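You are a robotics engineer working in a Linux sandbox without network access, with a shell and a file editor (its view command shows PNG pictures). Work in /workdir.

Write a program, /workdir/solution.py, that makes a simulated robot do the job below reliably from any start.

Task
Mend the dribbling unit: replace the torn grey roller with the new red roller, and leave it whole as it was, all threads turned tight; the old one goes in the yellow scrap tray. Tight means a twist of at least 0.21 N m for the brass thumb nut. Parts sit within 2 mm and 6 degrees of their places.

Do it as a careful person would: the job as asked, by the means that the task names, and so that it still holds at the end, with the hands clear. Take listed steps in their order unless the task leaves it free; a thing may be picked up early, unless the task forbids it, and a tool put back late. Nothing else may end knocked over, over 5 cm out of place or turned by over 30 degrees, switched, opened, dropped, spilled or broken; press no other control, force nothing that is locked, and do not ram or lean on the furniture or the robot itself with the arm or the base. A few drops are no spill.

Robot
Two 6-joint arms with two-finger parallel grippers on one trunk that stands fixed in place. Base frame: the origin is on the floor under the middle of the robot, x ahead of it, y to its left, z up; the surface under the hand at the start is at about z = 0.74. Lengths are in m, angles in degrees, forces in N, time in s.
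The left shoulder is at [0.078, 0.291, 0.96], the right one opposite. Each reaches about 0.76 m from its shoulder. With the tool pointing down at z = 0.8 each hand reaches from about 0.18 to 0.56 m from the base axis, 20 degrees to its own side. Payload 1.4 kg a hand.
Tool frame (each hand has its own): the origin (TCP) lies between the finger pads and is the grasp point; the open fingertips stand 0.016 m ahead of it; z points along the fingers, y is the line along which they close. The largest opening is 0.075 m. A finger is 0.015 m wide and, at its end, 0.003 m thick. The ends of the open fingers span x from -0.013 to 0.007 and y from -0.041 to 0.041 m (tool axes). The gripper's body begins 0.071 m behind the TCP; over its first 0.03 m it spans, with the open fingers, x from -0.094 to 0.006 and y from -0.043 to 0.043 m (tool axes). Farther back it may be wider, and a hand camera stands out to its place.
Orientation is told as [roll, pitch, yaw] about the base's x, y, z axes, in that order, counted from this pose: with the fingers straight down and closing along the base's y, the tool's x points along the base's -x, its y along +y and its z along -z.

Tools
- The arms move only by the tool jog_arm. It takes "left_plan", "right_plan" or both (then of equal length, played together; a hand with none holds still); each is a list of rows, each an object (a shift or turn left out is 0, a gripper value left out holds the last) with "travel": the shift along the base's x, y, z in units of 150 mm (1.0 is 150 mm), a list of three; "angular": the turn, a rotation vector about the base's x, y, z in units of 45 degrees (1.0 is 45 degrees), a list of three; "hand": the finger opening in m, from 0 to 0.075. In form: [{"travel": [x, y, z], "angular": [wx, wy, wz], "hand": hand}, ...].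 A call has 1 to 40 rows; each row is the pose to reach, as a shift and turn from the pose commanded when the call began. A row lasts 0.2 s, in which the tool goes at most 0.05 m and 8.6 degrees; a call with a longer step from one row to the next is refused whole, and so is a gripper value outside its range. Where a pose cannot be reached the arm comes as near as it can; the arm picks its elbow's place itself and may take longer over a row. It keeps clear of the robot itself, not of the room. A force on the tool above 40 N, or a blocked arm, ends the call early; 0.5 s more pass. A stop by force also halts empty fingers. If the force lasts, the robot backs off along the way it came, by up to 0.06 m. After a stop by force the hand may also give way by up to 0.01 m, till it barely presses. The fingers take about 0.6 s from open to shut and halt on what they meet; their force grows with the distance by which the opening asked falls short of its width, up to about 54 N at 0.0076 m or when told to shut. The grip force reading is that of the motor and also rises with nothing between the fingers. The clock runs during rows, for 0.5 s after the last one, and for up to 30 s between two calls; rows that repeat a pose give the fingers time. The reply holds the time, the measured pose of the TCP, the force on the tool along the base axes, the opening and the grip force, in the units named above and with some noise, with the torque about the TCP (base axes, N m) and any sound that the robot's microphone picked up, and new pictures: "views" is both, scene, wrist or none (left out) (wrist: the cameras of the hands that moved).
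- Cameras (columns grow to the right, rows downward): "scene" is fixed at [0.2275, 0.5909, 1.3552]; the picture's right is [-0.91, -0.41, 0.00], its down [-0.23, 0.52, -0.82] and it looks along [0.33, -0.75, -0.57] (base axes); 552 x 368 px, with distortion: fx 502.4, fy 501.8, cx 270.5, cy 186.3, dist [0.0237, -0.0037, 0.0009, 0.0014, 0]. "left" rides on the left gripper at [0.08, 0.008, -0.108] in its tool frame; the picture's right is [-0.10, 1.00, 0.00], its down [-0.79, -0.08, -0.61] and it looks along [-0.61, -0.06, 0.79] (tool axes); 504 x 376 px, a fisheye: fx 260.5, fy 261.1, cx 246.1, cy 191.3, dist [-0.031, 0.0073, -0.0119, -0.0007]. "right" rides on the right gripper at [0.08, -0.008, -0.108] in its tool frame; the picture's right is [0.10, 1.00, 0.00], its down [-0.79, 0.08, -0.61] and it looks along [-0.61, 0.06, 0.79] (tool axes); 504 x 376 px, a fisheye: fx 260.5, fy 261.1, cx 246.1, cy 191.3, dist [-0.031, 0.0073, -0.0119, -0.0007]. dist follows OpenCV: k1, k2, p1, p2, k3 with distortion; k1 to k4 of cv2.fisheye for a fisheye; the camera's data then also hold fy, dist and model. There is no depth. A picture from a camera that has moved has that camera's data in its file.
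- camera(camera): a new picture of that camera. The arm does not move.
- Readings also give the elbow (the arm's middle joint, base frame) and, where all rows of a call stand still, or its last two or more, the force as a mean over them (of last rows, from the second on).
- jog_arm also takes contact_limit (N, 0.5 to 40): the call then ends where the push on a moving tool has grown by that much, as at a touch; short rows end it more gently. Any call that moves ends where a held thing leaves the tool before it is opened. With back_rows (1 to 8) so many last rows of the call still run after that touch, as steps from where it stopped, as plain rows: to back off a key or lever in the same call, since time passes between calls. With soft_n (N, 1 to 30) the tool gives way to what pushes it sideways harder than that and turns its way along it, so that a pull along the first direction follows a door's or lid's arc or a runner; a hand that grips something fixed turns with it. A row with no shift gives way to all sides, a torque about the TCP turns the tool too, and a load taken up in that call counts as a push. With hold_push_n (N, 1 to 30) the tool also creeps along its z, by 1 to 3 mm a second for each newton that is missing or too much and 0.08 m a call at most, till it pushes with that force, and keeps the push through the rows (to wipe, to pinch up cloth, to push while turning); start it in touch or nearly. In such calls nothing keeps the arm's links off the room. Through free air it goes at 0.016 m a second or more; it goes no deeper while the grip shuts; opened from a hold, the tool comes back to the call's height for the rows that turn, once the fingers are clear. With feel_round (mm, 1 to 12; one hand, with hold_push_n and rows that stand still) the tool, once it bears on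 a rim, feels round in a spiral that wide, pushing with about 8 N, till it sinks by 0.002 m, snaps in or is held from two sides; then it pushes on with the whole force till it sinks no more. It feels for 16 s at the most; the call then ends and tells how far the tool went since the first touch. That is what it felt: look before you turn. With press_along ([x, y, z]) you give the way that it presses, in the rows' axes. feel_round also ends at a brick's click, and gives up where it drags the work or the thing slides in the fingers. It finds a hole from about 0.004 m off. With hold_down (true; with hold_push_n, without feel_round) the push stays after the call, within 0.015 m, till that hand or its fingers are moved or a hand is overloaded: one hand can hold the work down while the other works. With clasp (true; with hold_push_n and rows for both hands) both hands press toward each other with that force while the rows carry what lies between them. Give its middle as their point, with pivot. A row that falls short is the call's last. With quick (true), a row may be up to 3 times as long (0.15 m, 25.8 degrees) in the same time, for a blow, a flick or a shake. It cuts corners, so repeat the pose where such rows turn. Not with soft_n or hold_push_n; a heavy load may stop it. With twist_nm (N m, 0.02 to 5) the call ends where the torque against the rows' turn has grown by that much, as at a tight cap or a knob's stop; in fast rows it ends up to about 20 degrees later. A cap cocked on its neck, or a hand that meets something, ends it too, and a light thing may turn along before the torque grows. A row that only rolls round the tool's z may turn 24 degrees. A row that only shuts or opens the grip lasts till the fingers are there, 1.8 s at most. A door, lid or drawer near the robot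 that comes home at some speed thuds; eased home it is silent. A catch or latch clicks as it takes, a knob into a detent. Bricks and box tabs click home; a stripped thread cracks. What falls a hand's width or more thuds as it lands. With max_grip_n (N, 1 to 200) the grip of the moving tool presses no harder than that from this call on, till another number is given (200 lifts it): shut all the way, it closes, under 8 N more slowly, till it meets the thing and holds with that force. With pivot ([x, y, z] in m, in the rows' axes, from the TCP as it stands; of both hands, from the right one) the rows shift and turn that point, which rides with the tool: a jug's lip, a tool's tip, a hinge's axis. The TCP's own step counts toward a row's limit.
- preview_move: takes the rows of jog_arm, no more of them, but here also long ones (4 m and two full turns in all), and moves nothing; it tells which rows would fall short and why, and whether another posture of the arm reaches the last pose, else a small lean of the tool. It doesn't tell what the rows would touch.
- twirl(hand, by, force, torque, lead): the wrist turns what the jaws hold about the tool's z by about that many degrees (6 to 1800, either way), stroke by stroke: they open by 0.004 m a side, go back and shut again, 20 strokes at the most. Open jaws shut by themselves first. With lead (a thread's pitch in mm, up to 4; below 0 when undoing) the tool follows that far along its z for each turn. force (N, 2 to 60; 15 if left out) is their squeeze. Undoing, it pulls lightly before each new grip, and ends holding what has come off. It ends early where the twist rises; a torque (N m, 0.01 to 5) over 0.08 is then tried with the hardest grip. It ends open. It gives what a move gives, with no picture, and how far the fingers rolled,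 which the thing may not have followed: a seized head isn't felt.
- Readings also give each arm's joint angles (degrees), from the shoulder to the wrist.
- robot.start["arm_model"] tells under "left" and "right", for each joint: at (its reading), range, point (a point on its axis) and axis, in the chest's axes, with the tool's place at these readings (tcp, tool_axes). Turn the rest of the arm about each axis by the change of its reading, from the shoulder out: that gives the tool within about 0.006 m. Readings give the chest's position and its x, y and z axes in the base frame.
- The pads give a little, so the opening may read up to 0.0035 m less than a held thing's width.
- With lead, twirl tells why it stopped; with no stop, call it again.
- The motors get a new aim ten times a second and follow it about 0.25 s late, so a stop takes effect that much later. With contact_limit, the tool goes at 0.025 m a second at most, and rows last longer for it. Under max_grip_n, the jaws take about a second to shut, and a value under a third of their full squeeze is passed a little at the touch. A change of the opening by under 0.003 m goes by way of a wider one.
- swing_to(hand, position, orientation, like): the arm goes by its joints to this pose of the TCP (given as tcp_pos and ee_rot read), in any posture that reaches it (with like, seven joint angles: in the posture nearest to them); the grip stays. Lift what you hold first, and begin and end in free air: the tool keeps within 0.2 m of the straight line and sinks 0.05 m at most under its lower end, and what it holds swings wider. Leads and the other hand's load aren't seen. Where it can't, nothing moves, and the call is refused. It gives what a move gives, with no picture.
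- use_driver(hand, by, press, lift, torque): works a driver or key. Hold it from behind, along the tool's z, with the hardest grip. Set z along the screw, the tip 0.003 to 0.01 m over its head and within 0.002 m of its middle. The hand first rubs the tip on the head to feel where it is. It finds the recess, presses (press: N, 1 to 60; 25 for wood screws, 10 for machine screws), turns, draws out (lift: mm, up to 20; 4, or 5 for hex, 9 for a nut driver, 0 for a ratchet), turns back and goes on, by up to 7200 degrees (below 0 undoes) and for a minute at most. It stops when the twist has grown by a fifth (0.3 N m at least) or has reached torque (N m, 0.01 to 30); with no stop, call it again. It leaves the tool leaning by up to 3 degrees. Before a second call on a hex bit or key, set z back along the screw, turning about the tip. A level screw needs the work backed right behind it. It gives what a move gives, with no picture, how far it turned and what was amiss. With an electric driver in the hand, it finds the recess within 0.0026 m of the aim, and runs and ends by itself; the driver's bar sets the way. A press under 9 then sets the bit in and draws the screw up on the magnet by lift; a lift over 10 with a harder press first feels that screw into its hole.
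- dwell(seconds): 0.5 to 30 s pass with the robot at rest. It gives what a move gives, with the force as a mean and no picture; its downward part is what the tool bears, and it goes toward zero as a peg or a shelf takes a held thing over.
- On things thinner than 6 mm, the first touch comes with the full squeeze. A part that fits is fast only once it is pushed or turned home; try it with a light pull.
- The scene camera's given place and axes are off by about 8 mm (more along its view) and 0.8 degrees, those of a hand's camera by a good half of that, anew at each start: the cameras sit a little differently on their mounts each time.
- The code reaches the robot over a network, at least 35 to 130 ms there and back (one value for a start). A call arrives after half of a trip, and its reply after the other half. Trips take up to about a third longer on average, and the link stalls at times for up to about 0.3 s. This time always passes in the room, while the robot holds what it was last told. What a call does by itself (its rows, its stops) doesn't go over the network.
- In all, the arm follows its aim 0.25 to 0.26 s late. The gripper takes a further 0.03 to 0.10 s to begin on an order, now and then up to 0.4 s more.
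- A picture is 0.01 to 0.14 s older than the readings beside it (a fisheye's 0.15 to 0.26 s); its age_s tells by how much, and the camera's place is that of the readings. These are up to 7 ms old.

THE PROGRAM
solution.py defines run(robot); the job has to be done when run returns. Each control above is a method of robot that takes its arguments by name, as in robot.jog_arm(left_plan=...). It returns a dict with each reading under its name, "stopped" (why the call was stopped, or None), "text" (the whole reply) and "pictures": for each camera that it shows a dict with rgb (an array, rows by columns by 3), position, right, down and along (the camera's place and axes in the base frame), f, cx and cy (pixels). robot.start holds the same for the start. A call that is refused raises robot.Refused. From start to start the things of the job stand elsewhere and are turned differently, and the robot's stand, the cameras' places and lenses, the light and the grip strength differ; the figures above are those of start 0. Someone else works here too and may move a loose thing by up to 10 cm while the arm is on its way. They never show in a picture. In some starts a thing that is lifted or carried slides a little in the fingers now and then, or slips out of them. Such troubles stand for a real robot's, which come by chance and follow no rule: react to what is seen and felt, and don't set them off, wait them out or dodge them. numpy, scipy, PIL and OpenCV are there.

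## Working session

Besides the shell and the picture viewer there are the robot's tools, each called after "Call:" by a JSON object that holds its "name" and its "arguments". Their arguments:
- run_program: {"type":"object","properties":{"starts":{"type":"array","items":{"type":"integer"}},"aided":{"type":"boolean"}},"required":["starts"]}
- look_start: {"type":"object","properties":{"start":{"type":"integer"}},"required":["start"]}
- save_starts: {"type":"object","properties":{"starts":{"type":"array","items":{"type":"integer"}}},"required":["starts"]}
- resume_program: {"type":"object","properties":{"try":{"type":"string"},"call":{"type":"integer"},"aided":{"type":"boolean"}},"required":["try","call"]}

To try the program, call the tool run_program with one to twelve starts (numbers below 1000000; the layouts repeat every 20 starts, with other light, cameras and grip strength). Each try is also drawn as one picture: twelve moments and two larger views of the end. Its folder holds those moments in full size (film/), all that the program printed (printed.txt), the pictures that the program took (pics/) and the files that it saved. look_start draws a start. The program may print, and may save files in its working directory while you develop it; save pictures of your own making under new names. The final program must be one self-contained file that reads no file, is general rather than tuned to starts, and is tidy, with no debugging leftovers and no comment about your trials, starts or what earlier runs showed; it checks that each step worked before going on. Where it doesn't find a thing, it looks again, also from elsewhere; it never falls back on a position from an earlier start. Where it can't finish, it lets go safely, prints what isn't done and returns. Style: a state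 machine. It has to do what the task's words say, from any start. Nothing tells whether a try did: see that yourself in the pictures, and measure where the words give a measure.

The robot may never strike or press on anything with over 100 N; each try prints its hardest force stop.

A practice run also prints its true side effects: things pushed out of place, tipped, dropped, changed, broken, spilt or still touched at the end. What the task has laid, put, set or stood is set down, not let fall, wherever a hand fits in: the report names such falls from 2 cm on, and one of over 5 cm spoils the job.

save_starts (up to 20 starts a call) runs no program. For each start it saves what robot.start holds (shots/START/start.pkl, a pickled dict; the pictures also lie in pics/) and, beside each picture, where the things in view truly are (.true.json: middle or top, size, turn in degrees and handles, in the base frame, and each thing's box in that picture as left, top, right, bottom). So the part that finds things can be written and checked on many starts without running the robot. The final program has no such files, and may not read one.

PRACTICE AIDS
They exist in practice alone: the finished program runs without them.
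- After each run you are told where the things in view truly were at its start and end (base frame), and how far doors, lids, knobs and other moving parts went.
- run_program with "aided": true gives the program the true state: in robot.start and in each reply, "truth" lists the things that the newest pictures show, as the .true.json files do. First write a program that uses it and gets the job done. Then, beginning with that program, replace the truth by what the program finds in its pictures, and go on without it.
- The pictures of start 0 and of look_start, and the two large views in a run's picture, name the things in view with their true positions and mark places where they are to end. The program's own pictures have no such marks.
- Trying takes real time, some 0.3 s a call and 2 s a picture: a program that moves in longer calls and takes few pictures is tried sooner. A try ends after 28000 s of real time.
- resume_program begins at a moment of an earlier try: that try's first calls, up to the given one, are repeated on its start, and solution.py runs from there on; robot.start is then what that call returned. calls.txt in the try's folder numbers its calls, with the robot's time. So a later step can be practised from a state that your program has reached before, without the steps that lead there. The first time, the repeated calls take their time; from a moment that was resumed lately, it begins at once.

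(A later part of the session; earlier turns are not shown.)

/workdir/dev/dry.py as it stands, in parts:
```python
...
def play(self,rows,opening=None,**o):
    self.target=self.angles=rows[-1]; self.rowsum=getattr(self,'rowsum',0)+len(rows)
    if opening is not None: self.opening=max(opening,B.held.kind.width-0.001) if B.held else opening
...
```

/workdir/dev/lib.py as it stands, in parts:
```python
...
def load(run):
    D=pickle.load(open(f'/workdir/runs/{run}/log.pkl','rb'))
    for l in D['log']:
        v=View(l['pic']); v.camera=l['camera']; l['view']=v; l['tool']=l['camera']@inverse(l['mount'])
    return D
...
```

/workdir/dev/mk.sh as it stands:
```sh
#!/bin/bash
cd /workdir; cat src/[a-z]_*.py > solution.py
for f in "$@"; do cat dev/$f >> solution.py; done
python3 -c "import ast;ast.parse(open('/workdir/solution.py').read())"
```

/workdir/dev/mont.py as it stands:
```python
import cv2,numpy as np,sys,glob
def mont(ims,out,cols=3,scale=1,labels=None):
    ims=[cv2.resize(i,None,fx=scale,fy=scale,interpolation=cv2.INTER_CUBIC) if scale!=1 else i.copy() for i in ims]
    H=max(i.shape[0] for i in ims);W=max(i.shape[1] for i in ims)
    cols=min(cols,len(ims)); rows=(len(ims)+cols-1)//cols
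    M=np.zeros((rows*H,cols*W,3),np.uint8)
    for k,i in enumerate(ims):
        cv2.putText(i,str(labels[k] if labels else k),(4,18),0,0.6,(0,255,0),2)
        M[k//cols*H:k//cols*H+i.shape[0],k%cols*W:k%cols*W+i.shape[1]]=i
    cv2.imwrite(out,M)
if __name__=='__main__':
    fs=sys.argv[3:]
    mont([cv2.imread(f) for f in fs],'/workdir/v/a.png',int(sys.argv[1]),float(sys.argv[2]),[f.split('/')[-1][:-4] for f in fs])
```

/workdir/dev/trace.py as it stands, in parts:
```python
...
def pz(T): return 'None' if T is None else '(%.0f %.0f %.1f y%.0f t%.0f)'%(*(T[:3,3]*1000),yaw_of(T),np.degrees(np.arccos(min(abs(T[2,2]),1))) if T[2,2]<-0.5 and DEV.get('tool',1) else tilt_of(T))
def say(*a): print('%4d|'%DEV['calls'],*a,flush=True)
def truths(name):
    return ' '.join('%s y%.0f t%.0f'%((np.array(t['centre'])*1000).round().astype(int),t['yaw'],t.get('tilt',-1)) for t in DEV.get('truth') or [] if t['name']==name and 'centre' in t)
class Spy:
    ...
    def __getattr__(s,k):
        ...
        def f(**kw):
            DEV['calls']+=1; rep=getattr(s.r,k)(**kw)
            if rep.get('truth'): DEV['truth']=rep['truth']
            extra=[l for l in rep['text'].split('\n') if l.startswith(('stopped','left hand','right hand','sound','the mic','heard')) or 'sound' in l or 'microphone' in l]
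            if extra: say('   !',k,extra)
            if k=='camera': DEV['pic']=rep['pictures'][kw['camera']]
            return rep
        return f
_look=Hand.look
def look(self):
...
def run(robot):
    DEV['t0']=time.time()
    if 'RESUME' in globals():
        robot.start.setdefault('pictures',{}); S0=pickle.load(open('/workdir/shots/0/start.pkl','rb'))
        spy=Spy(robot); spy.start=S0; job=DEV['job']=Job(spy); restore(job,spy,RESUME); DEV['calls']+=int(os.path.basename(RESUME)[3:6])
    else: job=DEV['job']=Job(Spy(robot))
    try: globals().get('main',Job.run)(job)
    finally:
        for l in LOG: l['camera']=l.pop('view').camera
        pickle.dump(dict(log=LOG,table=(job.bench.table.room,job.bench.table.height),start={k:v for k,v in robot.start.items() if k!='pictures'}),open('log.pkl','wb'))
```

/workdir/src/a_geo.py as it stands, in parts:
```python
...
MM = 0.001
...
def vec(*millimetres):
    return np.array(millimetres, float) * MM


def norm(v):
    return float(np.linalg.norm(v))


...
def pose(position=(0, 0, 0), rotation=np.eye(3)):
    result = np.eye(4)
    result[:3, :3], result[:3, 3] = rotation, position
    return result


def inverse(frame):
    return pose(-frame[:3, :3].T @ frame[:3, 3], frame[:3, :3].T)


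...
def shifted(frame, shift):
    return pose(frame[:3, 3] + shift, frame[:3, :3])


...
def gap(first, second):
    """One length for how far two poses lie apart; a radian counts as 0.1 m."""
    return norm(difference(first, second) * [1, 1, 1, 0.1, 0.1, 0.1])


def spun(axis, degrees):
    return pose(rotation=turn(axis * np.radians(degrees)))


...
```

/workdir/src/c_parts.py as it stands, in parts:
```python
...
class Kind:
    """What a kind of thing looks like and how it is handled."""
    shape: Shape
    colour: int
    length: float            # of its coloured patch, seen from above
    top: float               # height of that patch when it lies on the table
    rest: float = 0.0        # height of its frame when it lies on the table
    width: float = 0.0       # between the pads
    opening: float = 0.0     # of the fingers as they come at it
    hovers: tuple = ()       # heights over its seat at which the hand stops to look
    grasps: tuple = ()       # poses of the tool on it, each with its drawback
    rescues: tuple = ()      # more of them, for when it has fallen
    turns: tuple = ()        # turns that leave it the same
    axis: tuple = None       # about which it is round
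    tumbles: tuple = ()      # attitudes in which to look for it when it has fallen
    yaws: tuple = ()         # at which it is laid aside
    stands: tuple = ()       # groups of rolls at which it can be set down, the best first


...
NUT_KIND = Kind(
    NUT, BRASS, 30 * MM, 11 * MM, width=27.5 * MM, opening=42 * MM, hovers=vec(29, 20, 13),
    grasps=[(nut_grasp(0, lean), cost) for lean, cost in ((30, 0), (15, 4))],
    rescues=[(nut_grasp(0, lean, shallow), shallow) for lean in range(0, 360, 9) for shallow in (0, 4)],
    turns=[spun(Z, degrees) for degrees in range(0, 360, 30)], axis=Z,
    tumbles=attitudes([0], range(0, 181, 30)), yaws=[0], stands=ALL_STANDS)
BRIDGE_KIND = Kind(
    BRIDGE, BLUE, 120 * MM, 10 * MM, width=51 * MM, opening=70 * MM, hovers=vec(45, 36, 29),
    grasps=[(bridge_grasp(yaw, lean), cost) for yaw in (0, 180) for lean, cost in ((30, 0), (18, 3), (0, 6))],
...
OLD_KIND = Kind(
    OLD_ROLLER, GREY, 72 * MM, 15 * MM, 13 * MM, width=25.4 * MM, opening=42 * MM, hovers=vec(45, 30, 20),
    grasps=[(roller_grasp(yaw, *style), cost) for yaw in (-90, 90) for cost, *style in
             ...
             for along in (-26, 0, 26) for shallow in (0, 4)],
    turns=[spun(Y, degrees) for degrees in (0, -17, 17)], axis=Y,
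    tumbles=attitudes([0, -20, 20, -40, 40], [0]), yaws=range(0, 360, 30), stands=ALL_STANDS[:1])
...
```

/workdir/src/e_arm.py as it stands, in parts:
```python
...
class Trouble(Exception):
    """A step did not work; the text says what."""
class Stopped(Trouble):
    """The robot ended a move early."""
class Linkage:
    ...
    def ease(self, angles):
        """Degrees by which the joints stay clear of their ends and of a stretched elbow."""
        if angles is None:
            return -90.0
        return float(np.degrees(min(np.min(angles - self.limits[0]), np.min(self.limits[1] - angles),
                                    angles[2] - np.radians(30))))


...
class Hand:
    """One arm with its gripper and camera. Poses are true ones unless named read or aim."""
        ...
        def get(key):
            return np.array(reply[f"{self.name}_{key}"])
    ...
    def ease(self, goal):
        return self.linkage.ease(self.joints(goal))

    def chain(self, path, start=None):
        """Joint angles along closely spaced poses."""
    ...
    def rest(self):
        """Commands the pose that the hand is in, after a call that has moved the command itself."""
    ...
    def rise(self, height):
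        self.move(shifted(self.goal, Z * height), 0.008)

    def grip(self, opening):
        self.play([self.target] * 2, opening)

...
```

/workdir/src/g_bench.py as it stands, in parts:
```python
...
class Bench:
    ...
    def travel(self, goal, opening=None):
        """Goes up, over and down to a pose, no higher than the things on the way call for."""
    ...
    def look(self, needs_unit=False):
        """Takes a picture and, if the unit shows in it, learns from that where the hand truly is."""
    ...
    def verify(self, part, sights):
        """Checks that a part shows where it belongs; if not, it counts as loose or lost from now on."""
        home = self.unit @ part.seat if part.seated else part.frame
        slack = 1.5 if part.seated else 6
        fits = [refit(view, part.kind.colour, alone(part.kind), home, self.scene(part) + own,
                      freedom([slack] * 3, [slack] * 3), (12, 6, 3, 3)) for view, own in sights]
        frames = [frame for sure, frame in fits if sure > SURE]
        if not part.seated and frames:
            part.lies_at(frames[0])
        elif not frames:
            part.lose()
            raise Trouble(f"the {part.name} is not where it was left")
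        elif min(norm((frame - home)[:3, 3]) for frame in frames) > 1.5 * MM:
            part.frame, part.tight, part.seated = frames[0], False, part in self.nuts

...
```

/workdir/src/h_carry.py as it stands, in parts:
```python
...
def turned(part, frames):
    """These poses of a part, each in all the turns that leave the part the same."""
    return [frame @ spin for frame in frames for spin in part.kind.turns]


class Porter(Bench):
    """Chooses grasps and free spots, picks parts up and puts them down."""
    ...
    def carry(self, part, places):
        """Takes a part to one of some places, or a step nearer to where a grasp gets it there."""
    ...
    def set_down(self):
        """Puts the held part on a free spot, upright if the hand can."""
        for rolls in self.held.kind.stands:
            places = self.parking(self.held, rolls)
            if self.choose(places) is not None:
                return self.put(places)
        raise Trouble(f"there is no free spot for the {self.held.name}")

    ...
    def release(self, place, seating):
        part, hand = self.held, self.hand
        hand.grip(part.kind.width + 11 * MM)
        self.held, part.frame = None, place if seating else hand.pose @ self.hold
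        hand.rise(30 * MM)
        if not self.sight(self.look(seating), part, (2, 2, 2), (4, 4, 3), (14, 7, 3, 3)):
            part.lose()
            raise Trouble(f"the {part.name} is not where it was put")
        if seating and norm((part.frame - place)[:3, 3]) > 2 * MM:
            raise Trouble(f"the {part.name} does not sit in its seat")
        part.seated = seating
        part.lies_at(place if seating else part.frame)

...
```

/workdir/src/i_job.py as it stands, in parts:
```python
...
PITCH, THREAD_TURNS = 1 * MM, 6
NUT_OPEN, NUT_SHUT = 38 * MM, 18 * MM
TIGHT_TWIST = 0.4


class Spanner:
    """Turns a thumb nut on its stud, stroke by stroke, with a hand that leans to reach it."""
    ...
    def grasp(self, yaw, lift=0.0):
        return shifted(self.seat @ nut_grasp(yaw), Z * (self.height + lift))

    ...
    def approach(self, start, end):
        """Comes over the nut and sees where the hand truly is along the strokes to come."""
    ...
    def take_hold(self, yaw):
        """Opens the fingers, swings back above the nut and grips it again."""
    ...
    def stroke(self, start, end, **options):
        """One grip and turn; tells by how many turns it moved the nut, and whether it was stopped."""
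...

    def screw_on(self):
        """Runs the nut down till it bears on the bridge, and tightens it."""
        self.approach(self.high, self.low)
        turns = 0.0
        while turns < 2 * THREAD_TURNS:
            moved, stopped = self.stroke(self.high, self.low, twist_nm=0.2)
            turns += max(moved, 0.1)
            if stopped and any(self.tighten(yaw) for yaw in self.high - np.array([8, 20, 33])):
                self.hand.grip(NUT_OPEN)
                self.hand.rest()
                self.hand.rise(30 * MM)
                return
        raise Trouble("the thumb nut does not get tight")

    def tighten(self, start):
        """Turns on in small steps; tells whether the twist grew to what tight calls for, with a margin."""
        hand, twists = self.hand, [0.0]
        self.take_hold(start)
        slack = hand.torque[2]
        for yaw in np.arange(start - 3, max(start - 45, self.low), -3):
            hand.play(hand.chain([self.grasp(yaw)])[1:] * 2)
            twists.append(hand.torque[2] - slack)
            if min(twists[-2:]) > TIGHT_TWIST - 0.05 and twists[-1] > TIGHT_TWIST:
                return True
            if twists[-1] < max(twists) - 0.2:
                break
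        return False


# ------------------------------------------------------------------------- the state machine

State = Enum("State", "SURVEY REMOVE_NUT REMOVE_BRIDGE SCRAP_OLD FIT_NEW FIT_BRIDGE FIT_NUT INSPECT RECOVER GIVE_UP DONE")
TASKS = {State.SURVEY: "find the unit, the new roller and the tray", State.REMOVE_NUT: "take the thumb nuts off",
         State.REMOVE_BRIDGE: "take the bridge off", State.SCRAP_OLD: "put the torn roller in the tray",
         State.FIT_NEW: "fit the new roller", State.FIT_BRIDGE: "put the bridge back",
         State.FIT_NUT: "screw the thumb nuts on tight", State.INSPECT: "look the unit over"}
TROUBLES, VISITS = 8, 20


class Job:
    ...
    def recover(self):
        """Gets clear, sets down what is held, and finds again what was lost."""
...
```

```bash
cd /workdir; grep -h " align \| lower \|feel_round\|release" runs/023_start4/printed.txt runs/023_start6/printed.txt | cut -c1-110 | grep -v release | head -80; grep -B3 " release " runs/023_start6/printed.txt runs/023_start4/printed.txt | grep refit | cut -d: -f2- | cut -c1-150 | sed 's/^runs[^|]*//'
```

```text
 113|   lower [1.9 1.6][507 102 803] y-90 t0 [443 -87 750] y148 t1 3s
 223|   lower [3.8 -0.1][390 155 748] y132 t0 [444 -87 747] y145 t0 4s
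 247|   lower [2.6 4.2][354 -20 752] y-91 t2 5s
 271|   lower [0.9 1.3][ 500 -191  757] y-91 t1 5s
 308|   align [1.2 16.2][475  52 796] y-90 t3 22s
 312|   lower [1.8 -1.5][476  50 778] y-90 t1 21s
 344|   align [0.1 28.5][490  50 825] y-90 t1 15s
 348|   lower [1.6 0.7][491  51 798] y-89 t1 13s
 384|   align [4.7 10.3][390 155 747] y134 t0 [503   2 820] y118 t1 24s
 388|   lower [1.5 -0.4][390 155 747] y134 t0 [507  -2 809] y118 t0 22s
 545|   align [0.4 12.7][508 101 822] y134 t1 [507  -2 803] y87 t0 6s
 547|   lower [0.9 -0.5][507 102 809] y134 t0 [507  -2 803] y87 t0 4s
 113|   lower [0.5 -0.1][507   2 803] y-90 t0 [ 397 -103  747] y114 t1 4s
 201|   lower [0.4 0.5][391  16 747] y113 t1 [ 397 -103  747] y114 t0 4s
 224|   lower [1.3 1.0][322 -83 751] y-94 t0 4s
 247|   lower [1.5 2.2][ 499 -294  758] y-90 t3 3s
 271|   lower [1.4 0.7][336  82 753] y176 t1 3s
 327|   align [1.0 20.6][475 -49 798] y-90 t19 17s
 330|   lower [1.1 0.7][476 -50 778] y-90 t19 7s
 354|   align [0.3 31.4][491 -50 828] y-90 t0 0s
 358|   lower [1.0 1.0][491 -50 797] y-90 t0 21s
 382|   align [0.2 12.8][401 -47 747] y121 t0 [ 507 -102  823] y118 t1 0s
 384|   lower [0.1 -0.7][401 -47 747] y121 t0 [ 507 -102  809] y118 t0 5s
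 510|   align [0.5 15.9][507   1 826] y-175 t1 [ 507 -102  803] y85 t0 20s
 513|   lower [3.0 -1.1][507   2 809] y-175 t0 [ 507 -102  803] y85 t0 5s
 938|   lower [1.3 -0.8][507   2 803] y38 t0 [ 397 -103  747] y-76 t1 4s
1035|   lower [0.2 -0.8][390  16 748] y-108 t1 [ 397 -103  747] y-76 t0 6s
1058|   lower [1.3 0.8][322 -82 752] y-94 t1 7s
1082|   align [0.7 19.7][476 -50 797] y-90 t20 0s
1085|   lower [0.7 1.2][476 -50 779] y-90 t20 8s
1109|   align [0.3 29.5][491 -50 826] y-90 t0 0s
1111|   lower [1.0 -0.1][491 -50 797] y-90 t0 9s
1147|   align [0.7 13.3][390  16 747] y-108 t0 [ 507 -101  822] y-72 t0 27s
1149|   lower [0.5 -0.5][390  16 747] y-108 t0 [ 507 -102  809] y-72 t0 7s
1262|   align [2.8 10.3][505  -2 821] y-75 t1 [ 507 -102  803] y-98 t0 23s
1266|   lower [1.8 -2.8][507   2 809] y-75 t0 [ 507 -102  803] y-98 t0 17s
1539|   lower [0.4 -0.2][507   2 803] y-100 t0 [ 397 -102  747] y119 t0 4s
1626|   lower [0.6 -0.5][390  17 748] y-32 t1 [ 398 -102  747] y119 t0 3s
1649|   lower [1.7 0.2][321 -83 751] y-94 t0 3s
1673|   align [0.5 20.1][477 -49 797] y-90 t7 0s
1675|   lower [2.5 0.4][476 -50 778] y-90 t7 5s
1711|   align [2.3 28.1][488 -51 825] y-90 t1 16s
1713|   lower [0.3 0.6][491 -50 798] y-90 t1 5s
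1737|   align [0.4 13.3][389  16 747] y-34 t0 [ 506 -102  823] y124 t1 0s
1739|   lower [0.4 -1.1][389  16 747] y-34 t0 [ 507 -102  809] y124 t0 4s
1842|   align [0.6 14.3][507   1 825] y59 t1 [ 507 -102  803] y95 t0 0s
1844|   lower [0.6 -1.4][507   2 809] y59 t0 [ 507 -102  803] y95 t0 4s
2025|   lower [0.5 -0.2][507   2 803] y30 t0 [ 397 -102  747] y-65 t0 4s
2113|   lower [1.2 -1.8][389  17 747] y-117 t2 [ 397 -102  747] y-65 t0 3s
2136|   lower [0.3 0.5][322 -83 751] y-94 t0 3s
2160|   align [0.4 19.6][476 -49 796] y-90 t2 0s
2163|   lower [0.8 1.6][476 -50 778] y-90 t1 6s
2199|   align [1.4 28.8][490 -51 826] y-90 t0 20s
2202|   lower [0.9 0.0][491 -51 797] y-90 t0 7s
2226|   align [0.8 13.4][389  17 747] y-117 t0 [ 508 -102  822] y-60 t0 0s
2228|   lower [0.4 -0.1][389  17 747] y-117 t0 [ 507 -102  809] y-60 t0 4s
2357|   align [2.3 11.1][505   1 820] y-53 t0 [ 507 -102  803] y-107 t0 19s
2359|   lower [0.3 1.1][507   2 810] y-53 t1 [ 507 -102  803] y-107 t0 4s
|     refit c5 0.68 m0.73 (424 -108 740.5 y0 t1) [-0.5 -0.4 0.2 0.1 0.1 -0.0]
|     refit c5 0.70 m0.74 (409 11 741.1 y-0 t1) [-0.2 -1.0 0.1 0.5 0.4 -0.0]
|     refit c4 0.80 m0.82 (365 -92 739.3 y0 t0) [1.5 0.1 -1.8 0.1 -0.2 -0.1]
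|     refit c3 0.35 m0.39 (539 -293 759.1 y4 t2) [-0.5 0.6 0.8 -1.5 -0.1 0.2]
|     refit c6 0.57 m0.60 (350 71 752.6 y-91 t1) [-0.0 -2.2 -1.0 -0.0 0.4 -0.0]
|     refit c6 0.61 m0.62 (501 -50 779.3 y4 t2) [0.5 -1.3 1.3 -2.0 -0.1 0.0]
|     refit c4 0.70 m0.72 (532 -46 786.0 y5 t0) [0.3 0.4 -0.0 0.3 0.1 0.7]
|     refit c5 0.71 m0.77 (535 -99 802.0 y64 t1) [-0.5 -1.1 -0.0 0.6 0.2 -0.0]
|     refit c5 0.67 m0.78 (527 5 801.8 y64 t1) [-0.4 -0.8 -0.2 -0.5 -0.6 0.0]
|     refit c5 0.67 m0.72 (425 -108 739.6 y-0 t0) [-0.6 -0.5 0.5 0.3 0.2 -0.0]
|     refit c5 0.67 m0.72 (409 11 739.5 y0 t0) [-1.1 -1.6 -0.1 0.2 0.2 0.0]
|     refit c4 0.80 m0.82 (364 -92 740.7 y-0 t1) [0.0 -0.5 -0.3 -0.4 -0.2 -0.3]
|     refit c6 0.61 m0.63 (501 -50 779.0 y4 t2) [0.2 -1.0 1.0 -1.8 -0.1 -0.1]
|     refit c4 0.69 m0.71 (532 -47 786.1 y5 t1) [0.2 -0.1 0.1 0.2 0.5 0.5]
|     refit c5 0.69 m0.74 (535 -100 802.7 y94 t0) [0.1 -1.7 0.7 0.2 0.1 0.0]
|     refit c5 0.67 m0.78 (527 5 801.2 y64 t0) [-0.2 -0.2 -0.8 -0.1 -0.0 0.0]
|     refit c5 0.67 m0.71 (425 -108 740.1 y-0 t0) [-0.1 -0.2 -0.1 0.2 0.3 -0.0]
|     refit c5 0.66 m0.70 (408 11 739.8 y0 t0) [-1.0 -2.3 -0.1 0.2 -0.2 0.0]
|     refit c4 0.81 m0.83 (364 -93 739.3 y1 t0) [0.9 -0.0 -1.0 0.1 -0.4 0.1]
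|     refit c6 0.61 m0.62 (500 -50 778.6 y4 t17) [-0.6 -1.2 0.6 -1.6 -0.1 -0.2]
|     refit c4 0.70 m0.72 (531 -46 786.5 y5 t1) [0.1 0.2 0.5 0.4 0.4 0.7]
|     refit c5 0.72 m0.79 (535 -99 801.8 y64 t1) [0.3 -1.1 -0.2 0.2 1.0 0.0]
|     refit c5 0.68 m0.78 (528 5 801.2 y64 t0) [0.4 -0.4 -0.8 -0.1 0.5 0.0]
|     refit c5 0.67 m0.72 (424 -107 740.0 y-0 t0) [0.3 0.2 -0.1 0.2 -0.0 0.0]
|     refit c5 0.69 m0.73 (409 12 739.4 y0 t0) [-0.1 -1.7 0.8 0.3 0.4 0.0]
|     refit c4 0.80 m0.82 (364 -93 739.5 y-0 t0) [-0.1 0.3 -1.1 -0.1 0.0 -0.1]
|     refit c6 0.59 m0.61 (500 -50 779.1 y4 t2) [0.0 -1.2 1.1 -1.8 -0.1 -0.0]
|     refit c4 0.73 m0.75 (531 -47 786.3 y4 t0) [0.1 -0.9 0.3 0.3 0.2 0.2]
|     refit c5 0.70 m0.75 (536 -100 802.6 y94 t0) [0.7 -1.2 0.6 -0.0 0.4 0.0]
|     refit c5 0.68 m0.77 (527 5 802.0 y34 t1) [-0.4 -0.4 0.0 -0.4 0.7 0.0]
|     refit c5 0.69 m0.77 (450 -90 739.6 y30 t1) [2.1 -2.8 -2.7 0.6 -0.2 -0.0]
|     refit c5 0.68 m0.76 (393 155 740.1 y-60 t1) [-0.8 0.6 0.1 0.6 0.3 0.0]
|     refit c4 0.79 m0.82 (374 -23 744.1 y-0 t3) [-2.9 0.5 -0.2 -0.2 3.2 -0.5]
|     refit c3 0.32 m0.37 (510 -198 751.6 y-0 t0) [4.7 -4.1 -3.1 1.2 -0.0 -0.1]
|     refit c6 0.47 m0.49 (480 48 778.0 y0 t2) [-0.6 -0.9 0.0 -2.0 -0.0 -0.4]
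|     refit c4 0.62 m0.70 (512 50 786.0 y1 t1) [0.5 0.6 -0.0 -0.2 0.8 0.1]
|     refit c5 0.62 m0.71 (513 -4 801.1 y-59 t1) [0.1 -1.0 -0.9 0.3 0.6 0.0]
|     refit c5 0.65 m0.73 (511 102 801.2 y-59 t1) [-0.3 0.6 -0.8 -0.6 -0.4 0.0]
```

```bash
cd /workdir; grep -n "Trying" runs/023_start4/printed.txt; sed -n '118,185p' runs/023_start4/printed.txt | cut -c1-200 | grep -v "merits"
```

```text
131:Trying to take the thumb nuts off: the fingers do not hold the brass thumb nut
 166|   stroke 121  h4.0 l (506 98 817.2 y36 t30) lag [-0.9 -0.9 -1.7] o26.6 F[-0.8 2.1 0.4] Tz-0.07 [507 102 807] y-81 t0 [444 -87 747] y145 t0 6s
 169|   stroke 121  h4.4 l (507 99 817.0 y36 t30) lag [0.3 0.2 -2.3] o25.7 F[-5.1 4.8 -0.3] Tz-0.13 [507 102 807] y37 t0 [444 -87 747] y145 t0 7s
 172|   stroke 121  h4.7 l (507 98 818.9 y36 t30) lag [-0.3 -0.0 -0.7] o27.0 F[-5.3 4.4 -1.5] Tz-0.07 [507 102 808] y158 t0 [444 -87 747] y145 t0 7s
 175|   stroke 121  h5.0 l (507 99 819.1 y36 t30) lag [-0.1 0.5 -0.8] o26.6 F[-3.7 2.7 -0.2] Tz-0.04 [507 102 808] y-81 t0 [444 -87 747] y145 t0 7s
 178|   stroke 121  h5.4 l (506 98 819.5 y36 t30) lag [-0.8 -0.6 -0.8] o26.0 F[1.7 -0.4 4.1] Tz-0.05 [507 102 808] y38 t0 [444 -87 747] y145 t0 8s
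 181|   stroke 121  h5.7 l (507 99 819.9 y36 t30) lag [-0.1 0.6 -0.7] o26.8 F[-4.9 3.1 -0.5] Tz-0.04 [507 102 809] y158 t0 [444 -87 747] y145 t0 8s
 184|   stroke 121  h6.0 l (507 98 820.7 y36 t30) lag [0.1 -0.3 -0.2] o26.5 F[-3.9 2.4 -0.1] Tz-0.03 [507 102 810] y-80 t0 [444 -87 747] y145 t0 8s
 187|   stroke 121  h6.0 l (507 99 821.1 y36 t30) lag [0.1 0.6 -0.1] o26.4 F[-4.1 4.2 -0.1] Tz-0.03 [507 102 810] y42 t1 [444 -87 747] y145 t0 7s
 190|   stroke 81  h6.0 l (506 101 820.0 y-4 t30) lag [-0.3 -0.6 -1.3] o26.7 F[0.7 -0.7 -0.3] Tz-0.05 [507 102 810] y123 t0 [444 -87 747] y145 t0 6s
 191|   rise l (506 101 831.3 y-4 t30) lag [-0.6 -0.8 -1.0] o26.7 F[3.6 -1.3 -1.0] Tz0.01 1s
 191|   comes_off True 1s
 192|   rise l (506 101 850.0 y-4 t30) lag [0.1 -0.9 -0.3] o18.5 F[3.0 -0.8 -2.3] Tz0.01 1s
 194|     learn l 0.53 n431 [0.9 1.7 -1.3 -0.5 -0.1 -0.2]
Trying to take the thumb nuts off: the fingers do not hold the brass thumb nut
 194| ==========> RECOVER 476s
 196|   rise l (507 103 854.7 y-4 t30) lag [0.1 -0.0 -0.3] o30.4 F[-0.3 0.3 -1.9] Tz0.01 1s
 198|     learn l 0.51 n408 [-0.1 -0.8 -0.1 -0.0 -0.0 -0.1]
 199|   travel l (510 102 895.8 y-74 t22) lag [-0.9 -0.2 0.0] o75.1 F[-4.9 0.6 -1.1] Tz0.00 2s
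 201|     learn l 0.52 n352 [0.5 -0.2 -1.3 -0.7 -0.3 0.0]
 202|   travel l (511 102 893.9 y-12 t22) lag [-0.1 -0.0 -1.9] o75.1 F[4.9 -1.5 0.6] Tz-0.04 2s
 204|     learn l 0.49 n344 [0.9 1.2 -1.3 -0.4 -0.4 0.2]
 204|     refit c5 0.46 m0.52 (511 102 820.5 y-0 t177) [-2.1 5.3 6.6 -0.7 -2.8 -0.0]
 204|     refit c5 0.51 m0.57 (512 102 819.9 y-0 t179) [1.0 -0.3 -0.6 0.6 2.2 0.0]
 204|     refit c5 0.46 m0.52 (509 108 818.8 y-63 t147) [-1.0 6.6 7.3 -4.3 2.5 -2.5]
 204|     refit c5 0.36 m0.41 (510 107 817.0 y-62 t146) [0.7 -0.7 -1.8 -1.1 -1.0 0.4]
 204|     refit c5 0.47 m0.52 (510 108 818.4 y-111 t145) [-4.9 7.3 7.4 -8.0 -14.2 8.5]
 204|     refit c5 0.33 m0.38 (511 107 817.8 y-110 t146) [0.6 -0.3 -0.7 0.4 -1.6 1.1]
 204|     refit c5 0.49 m0.55 (510 108 818.0 y-92 t139) [-4.2 3.8 10.6 18.3 -8.4 8.9]
 204|     refit c5 0.35 m0.39 (510 108 817.7 y-90 t140) [0.0 -0.2 -0.3 1.4 -1.9 1.8]
 204|     refit c5 0.44 m0.50 (508 106 816.3 y-46 t139) [1.7 3.8 7.9 9.2 17.2 -6.7]
 204|     refit c5 0.42 m0.48 (509 106 815.4 y-45 t139) [1.1 0.1 -0.9 1.0 -0.6 0.9]
 204|     refit c5 0.45 m0.50 (507 105 816.1 y-12 t143) [-0.1 6.9 2.3 -20.7 0.6 -11.9]
 204|     refit c5 0.42 m0.47 (508 105 815.6 y-12 t141) [0.8 0.6 -0.5 -0.0 -2.3 1.1]
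 204|     refit c5 0.43 m0.48 (509 113 815.2 y-78 t105) [-0.6 0.0 2.9 14.6 2.6 1.7]
 204|     refit c5 0.21 m0.26 (508 114 814.0 y-78 t106) [-0.6 0.3 -1.3 0.8 0.1 0.3]
 204|     refit c5 0.52 m0.62 (511 102 801.2 y1 t2) [-1.8 -0.4 4.3 0.2 -1.5 0.0]
 204|     refit c5 0.58 m0.67 (512 102 800.3 y1 t1) [0.2 -0.4 -0.8 0.3 1.5 -0.0]
 204|     refit c5 0.52 m0.62 (511 102 801.0 y1 t2) [0.1 0.8 5.0 -0.4 -1.9 -0.0]
 204|     refit c5 0.58 m0.67 (512 102 800.3 y1 t0) [0.3 -0.3 -0.8 0.3 1.5 -0.0]
 204|     refit c5 0.53 m0.58 (512 102 819.0 y160 t179) [-4.3 1.0 4.9 0.2 -0.7 -0.0]
 204|     refit c5 0.45 m0.50 (511 102 820.1 y160 t178) [-1.2 0.2 1.1 -0.8 -0.7 -0.0]
 204|     refit c5 0.49 m0.55 (506 103 816.1 y-4 t139) [-5.9 2.3 4.7 -5.4 -10.5 -3.2]
 204|     refit c5 0.36 m0.40 (505 103 817.1 y-7 t140) [-1.1 0.5 1.0 -3.4 1.9 -3.2]
 204|     refit c5 0.44 m0.48 (507 99 813.3 y19 t133) [-1.5 1.3 4.8 -4.7 11.6 -0.6]
 204|     refit c5 0.24 m0.25 (506 98 814.1 y18 t133) [-1.4 -0.3 0.8 -1.2 0.5 -1.0]
 204|     refit c5 0.49 m0.55 (507 104 815.7 y-32 t137) [-4.3 -2.0 8.2 15.8 10.5 9.3]
 204|     refit c5 0.42 m0.47 (506 104 816.2 y-34 t138) [-1.0 0.3 0.5 -1.7 1.3 -2.0]
 204|     refit c5 0.51 m0.56 (512 102 819.1 y-100 t178) [-3.3 -4.4 3.5 27.6 -5.3 0.1]
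 204|     refit c5 0.45 m0.50 (511 102 820.0 y-100 t178) [-1.2 -0.0 0.9 0.6 -0.9 0.0]
 204|     refit c5 0.41 m0.46 (509 99 814.4 y50 t146) [-4.1 2.9 0.2 -11.4 -14.7 -10.4]
 204|     refit c5 0.23 m0.25 (507 99 816.1 y49 t148) [-2.1 -0.1 1.7 -3.4 1.4 -1.9]
 204|     refit c5 0.58 m0.68 (512 102 799.6 y60 t1) [-2.2 0.4 2.2 -0.4 -0.6 0.0]
 204|     refit c5 0.52 m0.60 (511 102 800.5 y60 t2) [-0.8 0.1 0.9 -0.4 -0.8 -0.0]
 204|     refit c5 0.58 m0.68 (512 102 799.6 y1 t1) [-1.0 -1.0 2.8 0.5 -0.1 0.0]
 204|     refit c5 0.52 m0.60 (511 102 800.5 y1 t1) [-0.8 0.0 0.9 -0.4 -0.7 -0.0]
 204|     refit c5 0.58 m0.67 (512 102 799.7 y1 t1) [0.9 0.3 3.7 -0.1 -0.6 -0.0]
 204|     refit c5 0.52 m0.61 (511 102 800.5 y1 t1) [-0.8 0.1 0.8 -0.4 -0.7 -0.0]
 204|   examine True [511.1 102.1 810.8] (512 102 800.3 y1 t0) [507 102 809] y134 t0 [444 -87 747] y145 t0 26s
 204| ==========> REMOVE_NUT 507s
 205|   travel l (509 106 863.3 y-60 t30) lag [-0.4 0.3 -1.2] o42.0 F[4.6 -2.3 -0.6] Tz0.01 9s
 207|     learn l 0.57 n356 [-1.0 0.4 -1.5 -0.1 0.0 -0.1]
 207|     refit c5 0.68 m0.76 (511 102 800.7 y-59 t1) [-0.3 -0.2 0.4 -0.7 0.2 -0.0]
 208|   creep l (510 107 837.6 y-58 t31) lag [0.5 1.4 -1.6] o42.0 F[-1.0 -0.3 1.1] Tz-0.03 2s
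 210|     learn l 0.60 n397 [0.0 -0.2 1.2 -0.0 0.0 -0.1]
 210|     refit c5 0.64 m0.72 (511 102 801.0 y-59 t1) [-0.0 0.2 0.3 0.1 -0.0 0.0]
 211|   creep l (508 106 819.8 y-59 t31) lag [0.0 0.5 -2.2] o42.0 F[-4.1 1.1 0.9] Tz0.02 2s
```

```bash
cd /workdir; cat dev/lib.py dev/dry.py; tail -5 runs/023_start4/calls.txt | cut -c1-200
```

```text
import glob,pickle,sys
for _f in sorted(glob.glob('/workdir/src/[a-y]_*.py')): exec(compile(open(_f).read(),_f,'exec'))
from mont import mont
np.set_printoptions(precision=2,suppress=True,linewidth=200)
def draw(view,moving,others=(),s=3,box=None,gamma=0.6,pad=12,col=None):
    im=(255*np.clip(view.rgb[:,:,::-1]/255.,0,1)**gamma).astype(np.uint8)
    e=Edges(view,list(moving),list(others),3)
    if box is None:
        if len(e.pixels)==0: box=(0,0,504,376)
        else:
            lo=np.maximum(e.pixels.min(0)-pad,0).astype(int);hi=(e.pixels.max(0)+pad).astype(int); box=(*lo,*hi)
    x0,y0,x1,y1=box
    c=cv2.resize(im[y0:y1,x0:x1],None,fx=s,fy=s,interpolation=cv2.INTER_CUBIC)
    if len(e.pixels):
      pl,w=e.nearest(np.zeros(len(e.pixels)),0.8)
      for p,ww in zip(e.pixels,w):
        q=((p-[x0,y0]+.5)*s-.5)*16
        cv2.circle(c,(int(q[0]),int(q[1])),14,col or ((0,255,0) if ww>0.3 else (0,0,255)),-1,cv2.LINE_AA,4)
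    return c
def load(run):
    D=pickle.load(open(f'/workdir/runs/{run}/log.pkl','rb'))
    for l in D['log']:
        v=View(l['pic']); v.camera=l['camera']; l['view']=v; l['tool']=l['camera']@inverse(l['mount'])
    return D
def ortho(view,origin,u,v,ur,vr,s=8,gamma=0.7,step=5):
    us=np.arange(ur[0],ur[1],1/s); vs=np.arange(vr[0],vr[1],1/s)
    P=origin+us[None,:,None]*u*MM+vs[:,None,None]*v*MM
    px=view.project(P).astype(np.float32)
    im=cv2.remap((255*np.clip(view.rgb[:,:,::-1]/255.,0,1)**gamma).astype(np.uint8),px[...,0],px[...,1],cv2.INTER_CUBIC)
    for a in range(int(np.ceil(ur[0]/step))*step,int(ur[1]),step):
        x=int((a-ur[0])*s); cv2.line(im,(x,im.shape[0]-8),(x,im.shape[0]),(0,255,255),1)
        if a%(2*step)==0: cv2.putText(im,str(a),(x-10,im.shape[0]-10),0,0.4,(0,255,255),1)
        for b in range(int(np.ceil(vr[0]/step))*step,int(vr[1]),step): cv2.circle(im,(x,int((b-vr[0])*s)),1,(0,0,255),-1)
    for b in range(int(np.ceil(vr[0]/step))*step,int(vr[1]),step):
        if b%(2*step)==0: cv2.putText(im,str(b),(2,int((b-vr[0])*s)+4),0,0.4,(0,255,255),1)
    return im
from s1 import *
cv2.setNumThreads(1)
def pz(T): return '(%.0f %.0f %.0f y%.0f l%.0f)'%(*(T[:3,3]*1000),yaw_of(T),np.degrees(np.arccos(min(abs(T[2,2]),1))))
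class R:
    class Refused(Exception): pass
out=[]
def play(self,rows,opening=None,**o):
    self.target=self.angles=rows[-1]; self.rowsum=getattr(self,'rowsum',0)+len(rows)
    if opening is not None: self.opening=max(opening,B.held.kind.width-0.001) if B.held else opening
Hand.play=play; Hand.rest=lambda s:None
Bench.look=lambda s,n=False:None; Bench.sight=lambda s,*a:True; Porter.see_hold=lambda s,v,n=0:None; Porter.check_gear=lambda s,v:None; Bench.verify=lambda s,p,x:None; Porter.feel_hold=lambda s:None
Porter.confirm=lambda s,v,p:p
def lower(s,place,seating):
    s.hand.move(place@inverse(s.hold)); out.append('>%s m%.0f'%(pz(s.hand.pose)+' t%.0f'%np.degrees(np.arcsin(s.hand.pose[2,1])),s.merit(s.hand,s.held,s.hand.pose)))
Porter.lower=lower
_lift=Porter.lift
def lift(s,part,h):
    out.append(('\n   ' if part.kind.rest else '')+'%s %s %s m%.0f'%(part.name[:9],s.hand.name[0],pz(s.hand.pose)+' t%.0f'%np.degrees(np.arcsin(s.hand.pose[2,1])),s.merit(s.hand,part,s.hand.pose))); _lift(s,part,h)
Porter.lift=lift
def unscrew(s):
    s.approach(s.low,s.high); s.hand.move(s.grasp((s.low+2*s.high)/3)); out.append('[%s %d %d]'%(s.hand.name[0],s.low,s.high)); s.bench.lift(s.nut,0.03)
Spanner.unscrew=unscrew
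def screw_on(s): s.approach(s.high,s.low); s.hand.rise(0.02); out.append('[%s %d %d]'%(s.hand.name[0],s.low,s.high))
Spanner.screw_on=screw_on
maps=[]
for s in map(int,sys.argv[1:]):
    t0=time.time(); out.clear()
    r=R(); r.start=pickle.load(open(f'/workdir/shots/{s}/start.pkl','rb'))
    L=load(runs(s))['log']; Ut,Rt,Tt,cams=pickle.load(open(f'/workdir/v/cams{s}.pkl','rb'))
    job=Job(r); B=job.bench; B.unit=Ut; B.new.lies_at(Rt); B.tray.lies_at(pose([*Tt['centre'][:2],0.74])); job.surveyed=True
    for p in B.nuts+[B.bridge,B.old]: p.frame,p.seated,p.lost=Ut@p.seat,True,False
    for k,l in enumerate(L):
        if k<2: continue
        v=l['view']; tool=l['tool']
        if k in cams: v.camera,tool=cams[k]
        B.table.add(v,B.scene()+[(fingers(0.075),tool)])
    for h in B.hands: h.move(station(h,*PARK))
    job.state=State.REMOVE_NUT; Job.run.__globals__['TROUBLES']=1
    job.run()
    print(s,'%.0fs'%(time.time()-t0),' '.join(out),flush=True)
    im=np.dstack([np.clip(B.table.room*4000,0,255),np.clip(B.table.room*4000,0,255),np.clip(B.table.height*4000,0,255)]).astype(np.uint8)[::-1,::-1]
    cv2.imwrite(f'/workdir/v/map{s:02d}.png',im)
636 1416.3 s camera
637 1419.3 s jog_arm
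638 1420.3 s dwell
639 1420.4 s camera
640 1427.4 s jog_arm
```

```bash
cd /workdir; export OMP_NUM_THREADS=1; python3 - <<'E'
import pickle
D=pickle.load(open('runs/023_start4/log.pkl','rb'))
for l in D['log']:
    if l['call'] in (201,):
        for t in l['truth']: print(t)
E
grep -n "" runs/023_start4/calls.txt | sed -n '115,120p;225,230p'; ls runs/023_start6 | grep ck_ | head -20
```

```text
{'name': 'new red roller', 'centre': [0.359, 0.095, 0.753], 'size': [0.108, 0.026, 0.026], 'yaw': -17.0, 'tilt': 0, 'foot_top_z': [0.74, 0.766]}
{'name': 'blue clamp bridge', 'centre': [0.491, 0.049, 0.797], 'size': [0.12, 0.056, 0.022], 'yaw': -90.0, 'tilt': 0, 'foot_top_z': [0.786, 0.808]}
{'name': 'brass thumb nut', 'centre': [0.507, 0.102, 0.809], 'size': [0.028, 0.027, 0.014], 'yaw': 134.0, 'tilt': 0, 'foot_top_z': [0.802, 0.816]}
{'name': 'brass thumb nut', 'centre': [0.444, -0.087, 0.747], 'size': [0.028, 0.027, 0.014], 'yaw': 145.0, 'tilt': 0, 'foot_top_z': [0.74, 0.754]}
{'name': 'torn grey roller', 'centre': [0.476, 0.05, 0.778], 'size': [0.108, 0.026, 0.026], 'yaw': -90.0, 'tilt': 0, 'foot_top_z': [0.765, 0.791]}
{'name': 'yellow scrap tray', 'top': [0.5, -0.21, 0.744], 'size': [0.16, 0.11], 'yaw': -90.0}
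{'name': 'leaflet', 'centre': [0.678, 0.132, 0.873], 'size': [0.42, 0.193, 0.265], 'yaw': -99.0, 'tilt': 0, 'foot_top_z': [0.74, 1.005]}
{'name': 'orange ball', 'centre': [0.49, 0.4, 0.765], 'size': [0.043, 0.043, 0.043], 'yaw': -90.0, 'tilt': 0, 'foot_top_z': [0.744, 0.787]}
{'name': 'yellow scrap tray', 'centre': [0.5, -0.21, 0.757], 'size': [0.17, 0.12, 0.035], 'yaw': -90.0, 'tilt': 0, 'foot_top_z': [0.74, 0.775]}
{'name': 'sponge', 'centre': [0.24, 0.27, 0.756], 'corners': [[0.27, 0.315, 0.743], [0.21, 0.315, 0.743], [0.21, 0.225, 0.757], [0.27, 0.225, 0.743]], 'top_z': 0.772}
115:115 300.4 s jog_arm
116:116 301.5 s dwell
117:117 301.6 s camera
118:118 308.7 s jog_arm
119:119 313.4 s jog_arm
120:120 314.5 s dwell
225:225 579.8 s jog_arm
226:226 580.9 s dwell
227:227 581.0 s camera
228:228 596.4 s jog_arm
229:229 597.5 s dwell
230:230 597.5 s camera
ck_029_REMOVE_NUT.pkl
ck_1039_REMOVE_BRIDGE.pkl
ck_1062_FIT_NEW.pkl
ck_1089_FIT_BRIDGE.pkl
ck_1115_FIT_NUT.pkl
ck_1153_FIT_NUT.pkl
ck_117_REMOVE_NUT.pkl
ck_1230_FIT_NUT.pkl
ck_1270_FIT_NUT.pkl
ck_1443_INSPECT.pkl
ck_1455_REMOVE_NUT.pkl
ck_1543_REMOVE_NUT.pkl
ck_1630_REMOVE_BRIDGE.pkl
ck_1653_FIT_NEW.pkl
ck_1679_FIT_BRIDGE.pkl
ck_1717_FIT_NUT.pkl
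ck_1743_FIT_NUT.pkl
ck_1822_FIT_NUT.pkl
ck_1848_FIT_NUT.pkl
ck_1929_INSPECT.pkl
```

```bash
cd /workdir; cp -r src src_old3; python3 - <<'E'
import re
def sub(f,a,b):
    s=open(f).read(); assert s.count(a)==1,(f,a,s.count(a)); open(f,'w').write(s.replace(a,b))
f='src/c_parts.py'
sub(f,"""    hovers: tuple = ()       # heights""","""    play: float = 0.0        # by which it may show off its seat and still be in it
    hovers: tuple = ()       # heights""")
sub(f,"""    axis: tuple = None       # about which it is round
""","""    axis: tuple = None       # about which it is round
    twins: tuple = ()        # moves after which it looks much the same
""")
sub(f,"opening=42 * MM, hovers=vec(29, 20, 13),","opening=42 * MM, play=2.5 * MM, hovers=vec(29, 20, 13),")
sub(f,"range(0, 360, 30)], axis=Z,","range(0, 360, 30)], axis=Z, twins=[pose(vec(0, 0, 19.7)) @ spun(Y, 180)],")
sub(f,"opening=70 * MM, hovers","opening=70 * MM, play=2.5 * MM, hovers")
sub(f,"13 * MM, width=25.4 * MM, opening=42 * MM, hovers=vec(45, 30, 20),","13 * MM, width=25.4 * MM, opening=42 * MM, play=3.5 * MM,\n    hovers=vec(45, 30, 20),")
sub(f,"(0, -17, 17)], axis=Y,","(0, -17, 17)], axis=Y, twins=[spun(Z, 180)],")
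f='src/g_bench.py'
sub(f,"for frame in frames) > 1.5 * MM:","for frame in frames) > part.kind.play:")
f='src/h_carry.py'
sub(f,"norm((part.frame - place)[:3, 3]) > 2 * MM:","norm((part.frame - place)[:3, 3]) > part.kind.play:")
f='src/i_job.py'
s=open(f).read()
i=s.index("    def screw_on"); j=s.index("# ------------------------------------------------------------------------- the state machine")
s=s[:i]+'''    def screw_on(self):
        """Runs the nut down till it bears on the bridge, and tightens it."""
        self.approach(self.high, self.low)
        turns = 0.0
        while turns < 2 * THREAD_TURNS:
            moved, stopped = self.stroke(self.high, self.low, twist_nm=0.2)
            turns += max(moved, 0.1)
            if stopped and self.tighten():
                self.hand.grip(NUT_OPEN)
                self.hand.rest()
                self.hand.rise(30 * MM)
                return
        raise Trouble("the thumb nut does not get tight")

    def tighten(self):
        """Tells whether the nut got tight: the twist reached its mark, or held till the fingers slipped."""
        peaks = []
        for start in self.high - np.array([8, 20, 33]):
            peaks.append(self.wring(start))
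            if not FREE_TWIST < peaks[-1] < TIGHT_TWIST:
                return peaks[-1] >= TIGHT_TWIST
        return sorted(peaks)[1] > SLIP_TWIST

    def wring(self, start):
        """Grips the nut and turns it on in small steps; gives the highest twist that lasted over two of them."""
        hand, twists, peak = self.hand, [0.0], 0.0
        self.take_hold(start)
        slack = max(hand.torque[2], 0)
        for yaw in np.arange(start - 3, max(start - 45, self.low), -3):
            hand.play(hand.chain([self.grasp(yaw)])[1:] * 2)
            twists.append(hand.torque[2] - slack)
            peak = max(peak, min(twists[-1], twists[-2] + 0.05))
            if peak >= TIGHT_TWIST or twists[-1] < peak - 0.2 or (peak < FREE_TWIST and start - yaw > 18):
                break
        return peak


'''+s[j:]
s=s.replace("TIGHT_TWIST = 0.4\n","# Twists as read, in N m; the joints' friction may account for 0.12 of them.\nFREE_TWIST, SLIP_TWIST, TIGHT_TWIST = 0.2, 0.35, 0.44\n")
open(f,'w').write(s)
E
sed -i "s/^wrap_method(Spanner,'tighten'.*/wrap_method(Spanner,'wring',lambda s,r,*a:'%.2f %s %s %s'%(r,' '.join(DEV.pop('tw',[])[-17:]),hs(s.hand),truths(s.nut.name)))/" dev/trace.py
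python3 - <<'E'
s=open('/workdir/dev/trace.py').read()
s=s.replace("            if k=='camera':","            if k=='jog_arm': DEV.setdefault('tw',[]).append('%.0f'%(100*rep[DEV['job'].bench.hand.name+'_torque'][2]))\n            if k=='camera':")
s=s.replace("int(os.path.basename(RESUME)[3:6])","int(os.path.basename(RESUME).split('_')[1])")
s=s.replace("_look=Hand.look","_th=Spanner.take_hold\ndef take_hold(self,y): DEV['tw']=[]; _th(self,y)\nSpanner.take_hold=take_hold\n_look=Hand.look")
open('/workdir/dev/trace.py','w').write(s)
E
cat > dev/drop_lib.py <<'E'

def drop_test(job,part,places_of,scenarios,limit=7):
    """scenarios: poses of the part in the unit's frame at which the fingers open"""
    b=job.bench; todo=list(scenarios); st={'n':0}
    _put=Porter.put
    class Done(Exception): pass
    def put(self,places):
        goal=places_of()
        if not any(norm((p-goal[0])[:3,3])<1e-4 for p in places): return _put(self,places)
        if st.get('t0'): say('######## RECOVERED in %d steps %.0fs'%(st['n'],time.time()-st['t0']))
        while todo:
            T=self.unit@todo.pop(0); fr=turned(part,[T]); g=inverse(self.hold)
            vals=[min(self.hand.ease(f@g),20)-gap(f@g,self.hand.goal)/0.03 for f in fr]; T=fr[int(np.argmax(vals))]
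            if self.hand.ease(T@g)<3: say('skip'); continue
            self.travel(T@g); self.hand.grip(part.kind.width+12*MM); self.hand.look()
            say('######## DROP',len(scenarios)-len(todo),pz(T),truths(part.name)); st['n']=0; st['t0']=time.time()
            raise Stopped('dropped')
        raise Done()
    Porter.put=put
    try:
        while st['n']<limit:
            st['n']+=1
            try: say('--- carry'); b.carry(part,places_of())
            except Trouble as e:
                say('TROUBLE',e)
                for k in range(2):
                    try: say('--- recover'); job.recover(); break
                    except Trouble as e: say('TROUBLE',e)
                else: say('######## FAILED to recover',truths(part.name)); return
        say('######## FAILED too many steps',truths(part.name))
    except Done: say('######## ALL DONE'); Porter.put=_put; b.set_down()
    finally: Porter.put=_put
def at(x,y,z,yaw=0,roll=0,pitch=0): return pose(vec(x,y,z))@spun(Z,yaw)@spun(X,pitch)@spun(Y,roll)
E
cat > dev/x_nut.py <<'E'

RESUME='/workdir/runs/023_start4/ck_117_REMOVE_NUT.pkl'
def main(job):
    b=job.bench; nut=[n for n in b.nuts if not n.seated][0]; sy=np.sign(nut.seat[1,3])
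    drop_test(job,nut,lambda:[shifted(b.unit@nut.seat,Z*0.006)],[at(8,47*sy,80),at(22,60*sy,80),at(-5,25*sy,90),at(-35,30*sy,90),at(26,48*sy,80),at(-55,50*sy,90),at(10,20*sy,90)])
E
dev/mk.sh trace.py drop_lib.py x_nut.py
```

```text
(no output)
```

Call:
{"name": "resume_program", "arguments": {"try": "023_start4", "call": 117, "aided": true}}

```text
start 4: the program ran to its end; ended at 1053 s after 323 calls; force stops 10, the hardest at 45 N; side effects: none; picture: runs/024_start4/film.png
truly, at the start (base frame, m): new red roller middle [0.359, 0.095, 0.753], turned -17.0 degrees; blue clamp bridge middle [0.491, 0.05, 0.797], turned -90.0 degrees; brass thumb nut middle [0.507, 0.102, 0.803], turned -90.0 degrees; brass thumb nut middle [0.507, -0.002, 0.803], turned -90.0 degrees; torn grey roller middle [0.476, 0.05, 0.778], turned -90.0 degrees; yellow scrap tray top [0.5, -0.21, 0.744], turned -90.0 degrees; yellow scrap tray middle [0.5, -0.21, 0.757], turned -90.0 degrees; sponge middle [0.24, 0.27, 0.756]; orange ball middle [0.49, 0.4, 0.765], turned -90.0 degrees
truly, at the end (base frame, m): new red roller middle [0.359, 0.095, 0.753], turned -17.0 degrees; blue clamp bridge middle [0.491, 0.05, 0.797], turned -90.0 degrees; brass thumb nut middle [0.507, 0.102, 0.803], turned -90.0 degrees; brass thumb nut middle [0.455, 0.022, 0.755], turned -91.0 degrees; torn grey roller middle [0.476, 0.05, 0.778], turned -90.0 degrees; yellow scrap tray top [0.501, -0.238, 0.744], turned -99.0 degrees; sponge middle [0.24, 0.27, 0.756]; leaflet middle [0.678, 0.132, 0.873], turned -99.0 degrees; yellow scrap tray middle [0.501, -0.238, 0.757], turned -99.0 degrees; orange ball middle [0.49, 0.4, 0.765], turned -90.0 degrees
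d pose is now the measured one
 418| --- recover
 420|   rise r (448 23 854.6 y-15 t48) lag [-0.1 0.1 -0.4] o53.2 F[1.8 2.3 -1.8] Tz0.01 2s
 420| --- carry
 420|   merits [-inf, -inf] 0s
 420|   merits [16.0, 16.0] 1s
 420|   merits [0.0, 0.0] 2s
 420|   merits [-inf, -inf] 0s
 420|   merits [-inf, -inf] 0s
 420|   merits [12.0, 12.0] 3s
 421|   travel r (449 23 807.5 y-15 t45) lag [-0.4 -0.8 -1.4] o41.9 F[-0.1 0.9 1.1] Tz-0.02 10s
 423|     learn r 0.52 n412 [0.4 -1.5 -2.5 0.0 0.7 0.2]
 423|     refit c5 0.44 m0.45 (460 20 762.5 y-15 t180) [0.1 -0.5 0.1 0.5 -0.2 0.0]
 424|   creep r (451 22 792.3 y-16 t47) lag [1.2 -1.2 9.0] o41.6 F[-9.3 0.1 18.5] Tz0.23 3s
 426|     learn r 0.50 n371 [-0.4 1.2 2.4 -0.1 -0.6 0.1]
 426|     refit c5 0.35 m0.37 (459 21 762.5 y-15 t180) [-0.5 0.3 -0.0 0.0 -0.3 0.0]
 427|    ! jog_arm ['stopped in row 6 (right hand): the force on the tool passed its limit at 45 N (the readings are from after the stop); the commanded pose is now the measured one']
 428| TROUBLE stopped in row 6 (right hand): the force on the tool passed its limit at 45 N (the readings are from after the stop); the commanded pose is now the measured one
 428| --- recover
 430|   rise r (449 21 853.8 y-16 t48) lag [-0.2 -1.4 -1.2] o53.1 F[1.0 1.2 -2.2] Tz-0.04 2s
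 430| --- carry
 430|   merits [-inf, -inf] 0s
 430|   merits [16.0, 16.0] 1s
 430|   merits [1.0, 1.0] 1s
 430|   merits [-inf, -inf] 0s
 430|   merits [-inf, -inf] 0s
 430|   merits [12.0, 12.0] 2s
 431|   travel r (449 22 808.4 y-15 t45) lag [0.2 -1.0 -0.4] o42.0 F[-0.4 0.3 1.2] Tz-0.03 7s
 433|     learn r 0.52 n419 [0.1 -1.1 -1.8 0.0 0.6 -0.0]
 433|     refit c5 0.45 m0.46 (460 20 762.3 y-15 t179) [0.8 -0.3 -0.1 0.1 -0.5 0.0]
 434|   creep r (451 22 792.4 y-16 t48) lag [1.1 -1.7 10.3] o41.5 F[-14.5 -5.1 17.2] Tz0.15 2s
 436|     learn r 0.50 n372 [-0.2 1.5 2.2 -0.1 -1.0 -0.3]
 436|     refit c5 0.36 m0.37 (459 21 762.5 y-15 t180) [-0.5 0.3 0.2 -0.5 0.8 -0.0]
 437|    ! jog_arm ['stopped in row 5 (right hand): the force on the tool passed its limit at 45 N (the readings are from after the stop); the commanded pose is now the measured one']
 438| TROUBLE stopped in row 5 (right hand): the force on the tool passed its limit at 45 N (the readings are from after the stop); the commanded pose is now the measured one
 438| --- recover
 440|   rise r (450 23 855.0 y-15 t49) lag [0.0 0.3 0.1] o52.7 F[0.1 -1.2 -2.5] Tz0.02 2s
 440| ######## FAILED too many steps [507 102 803] y-90 t0 [455  22 755] y-91 t180
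```

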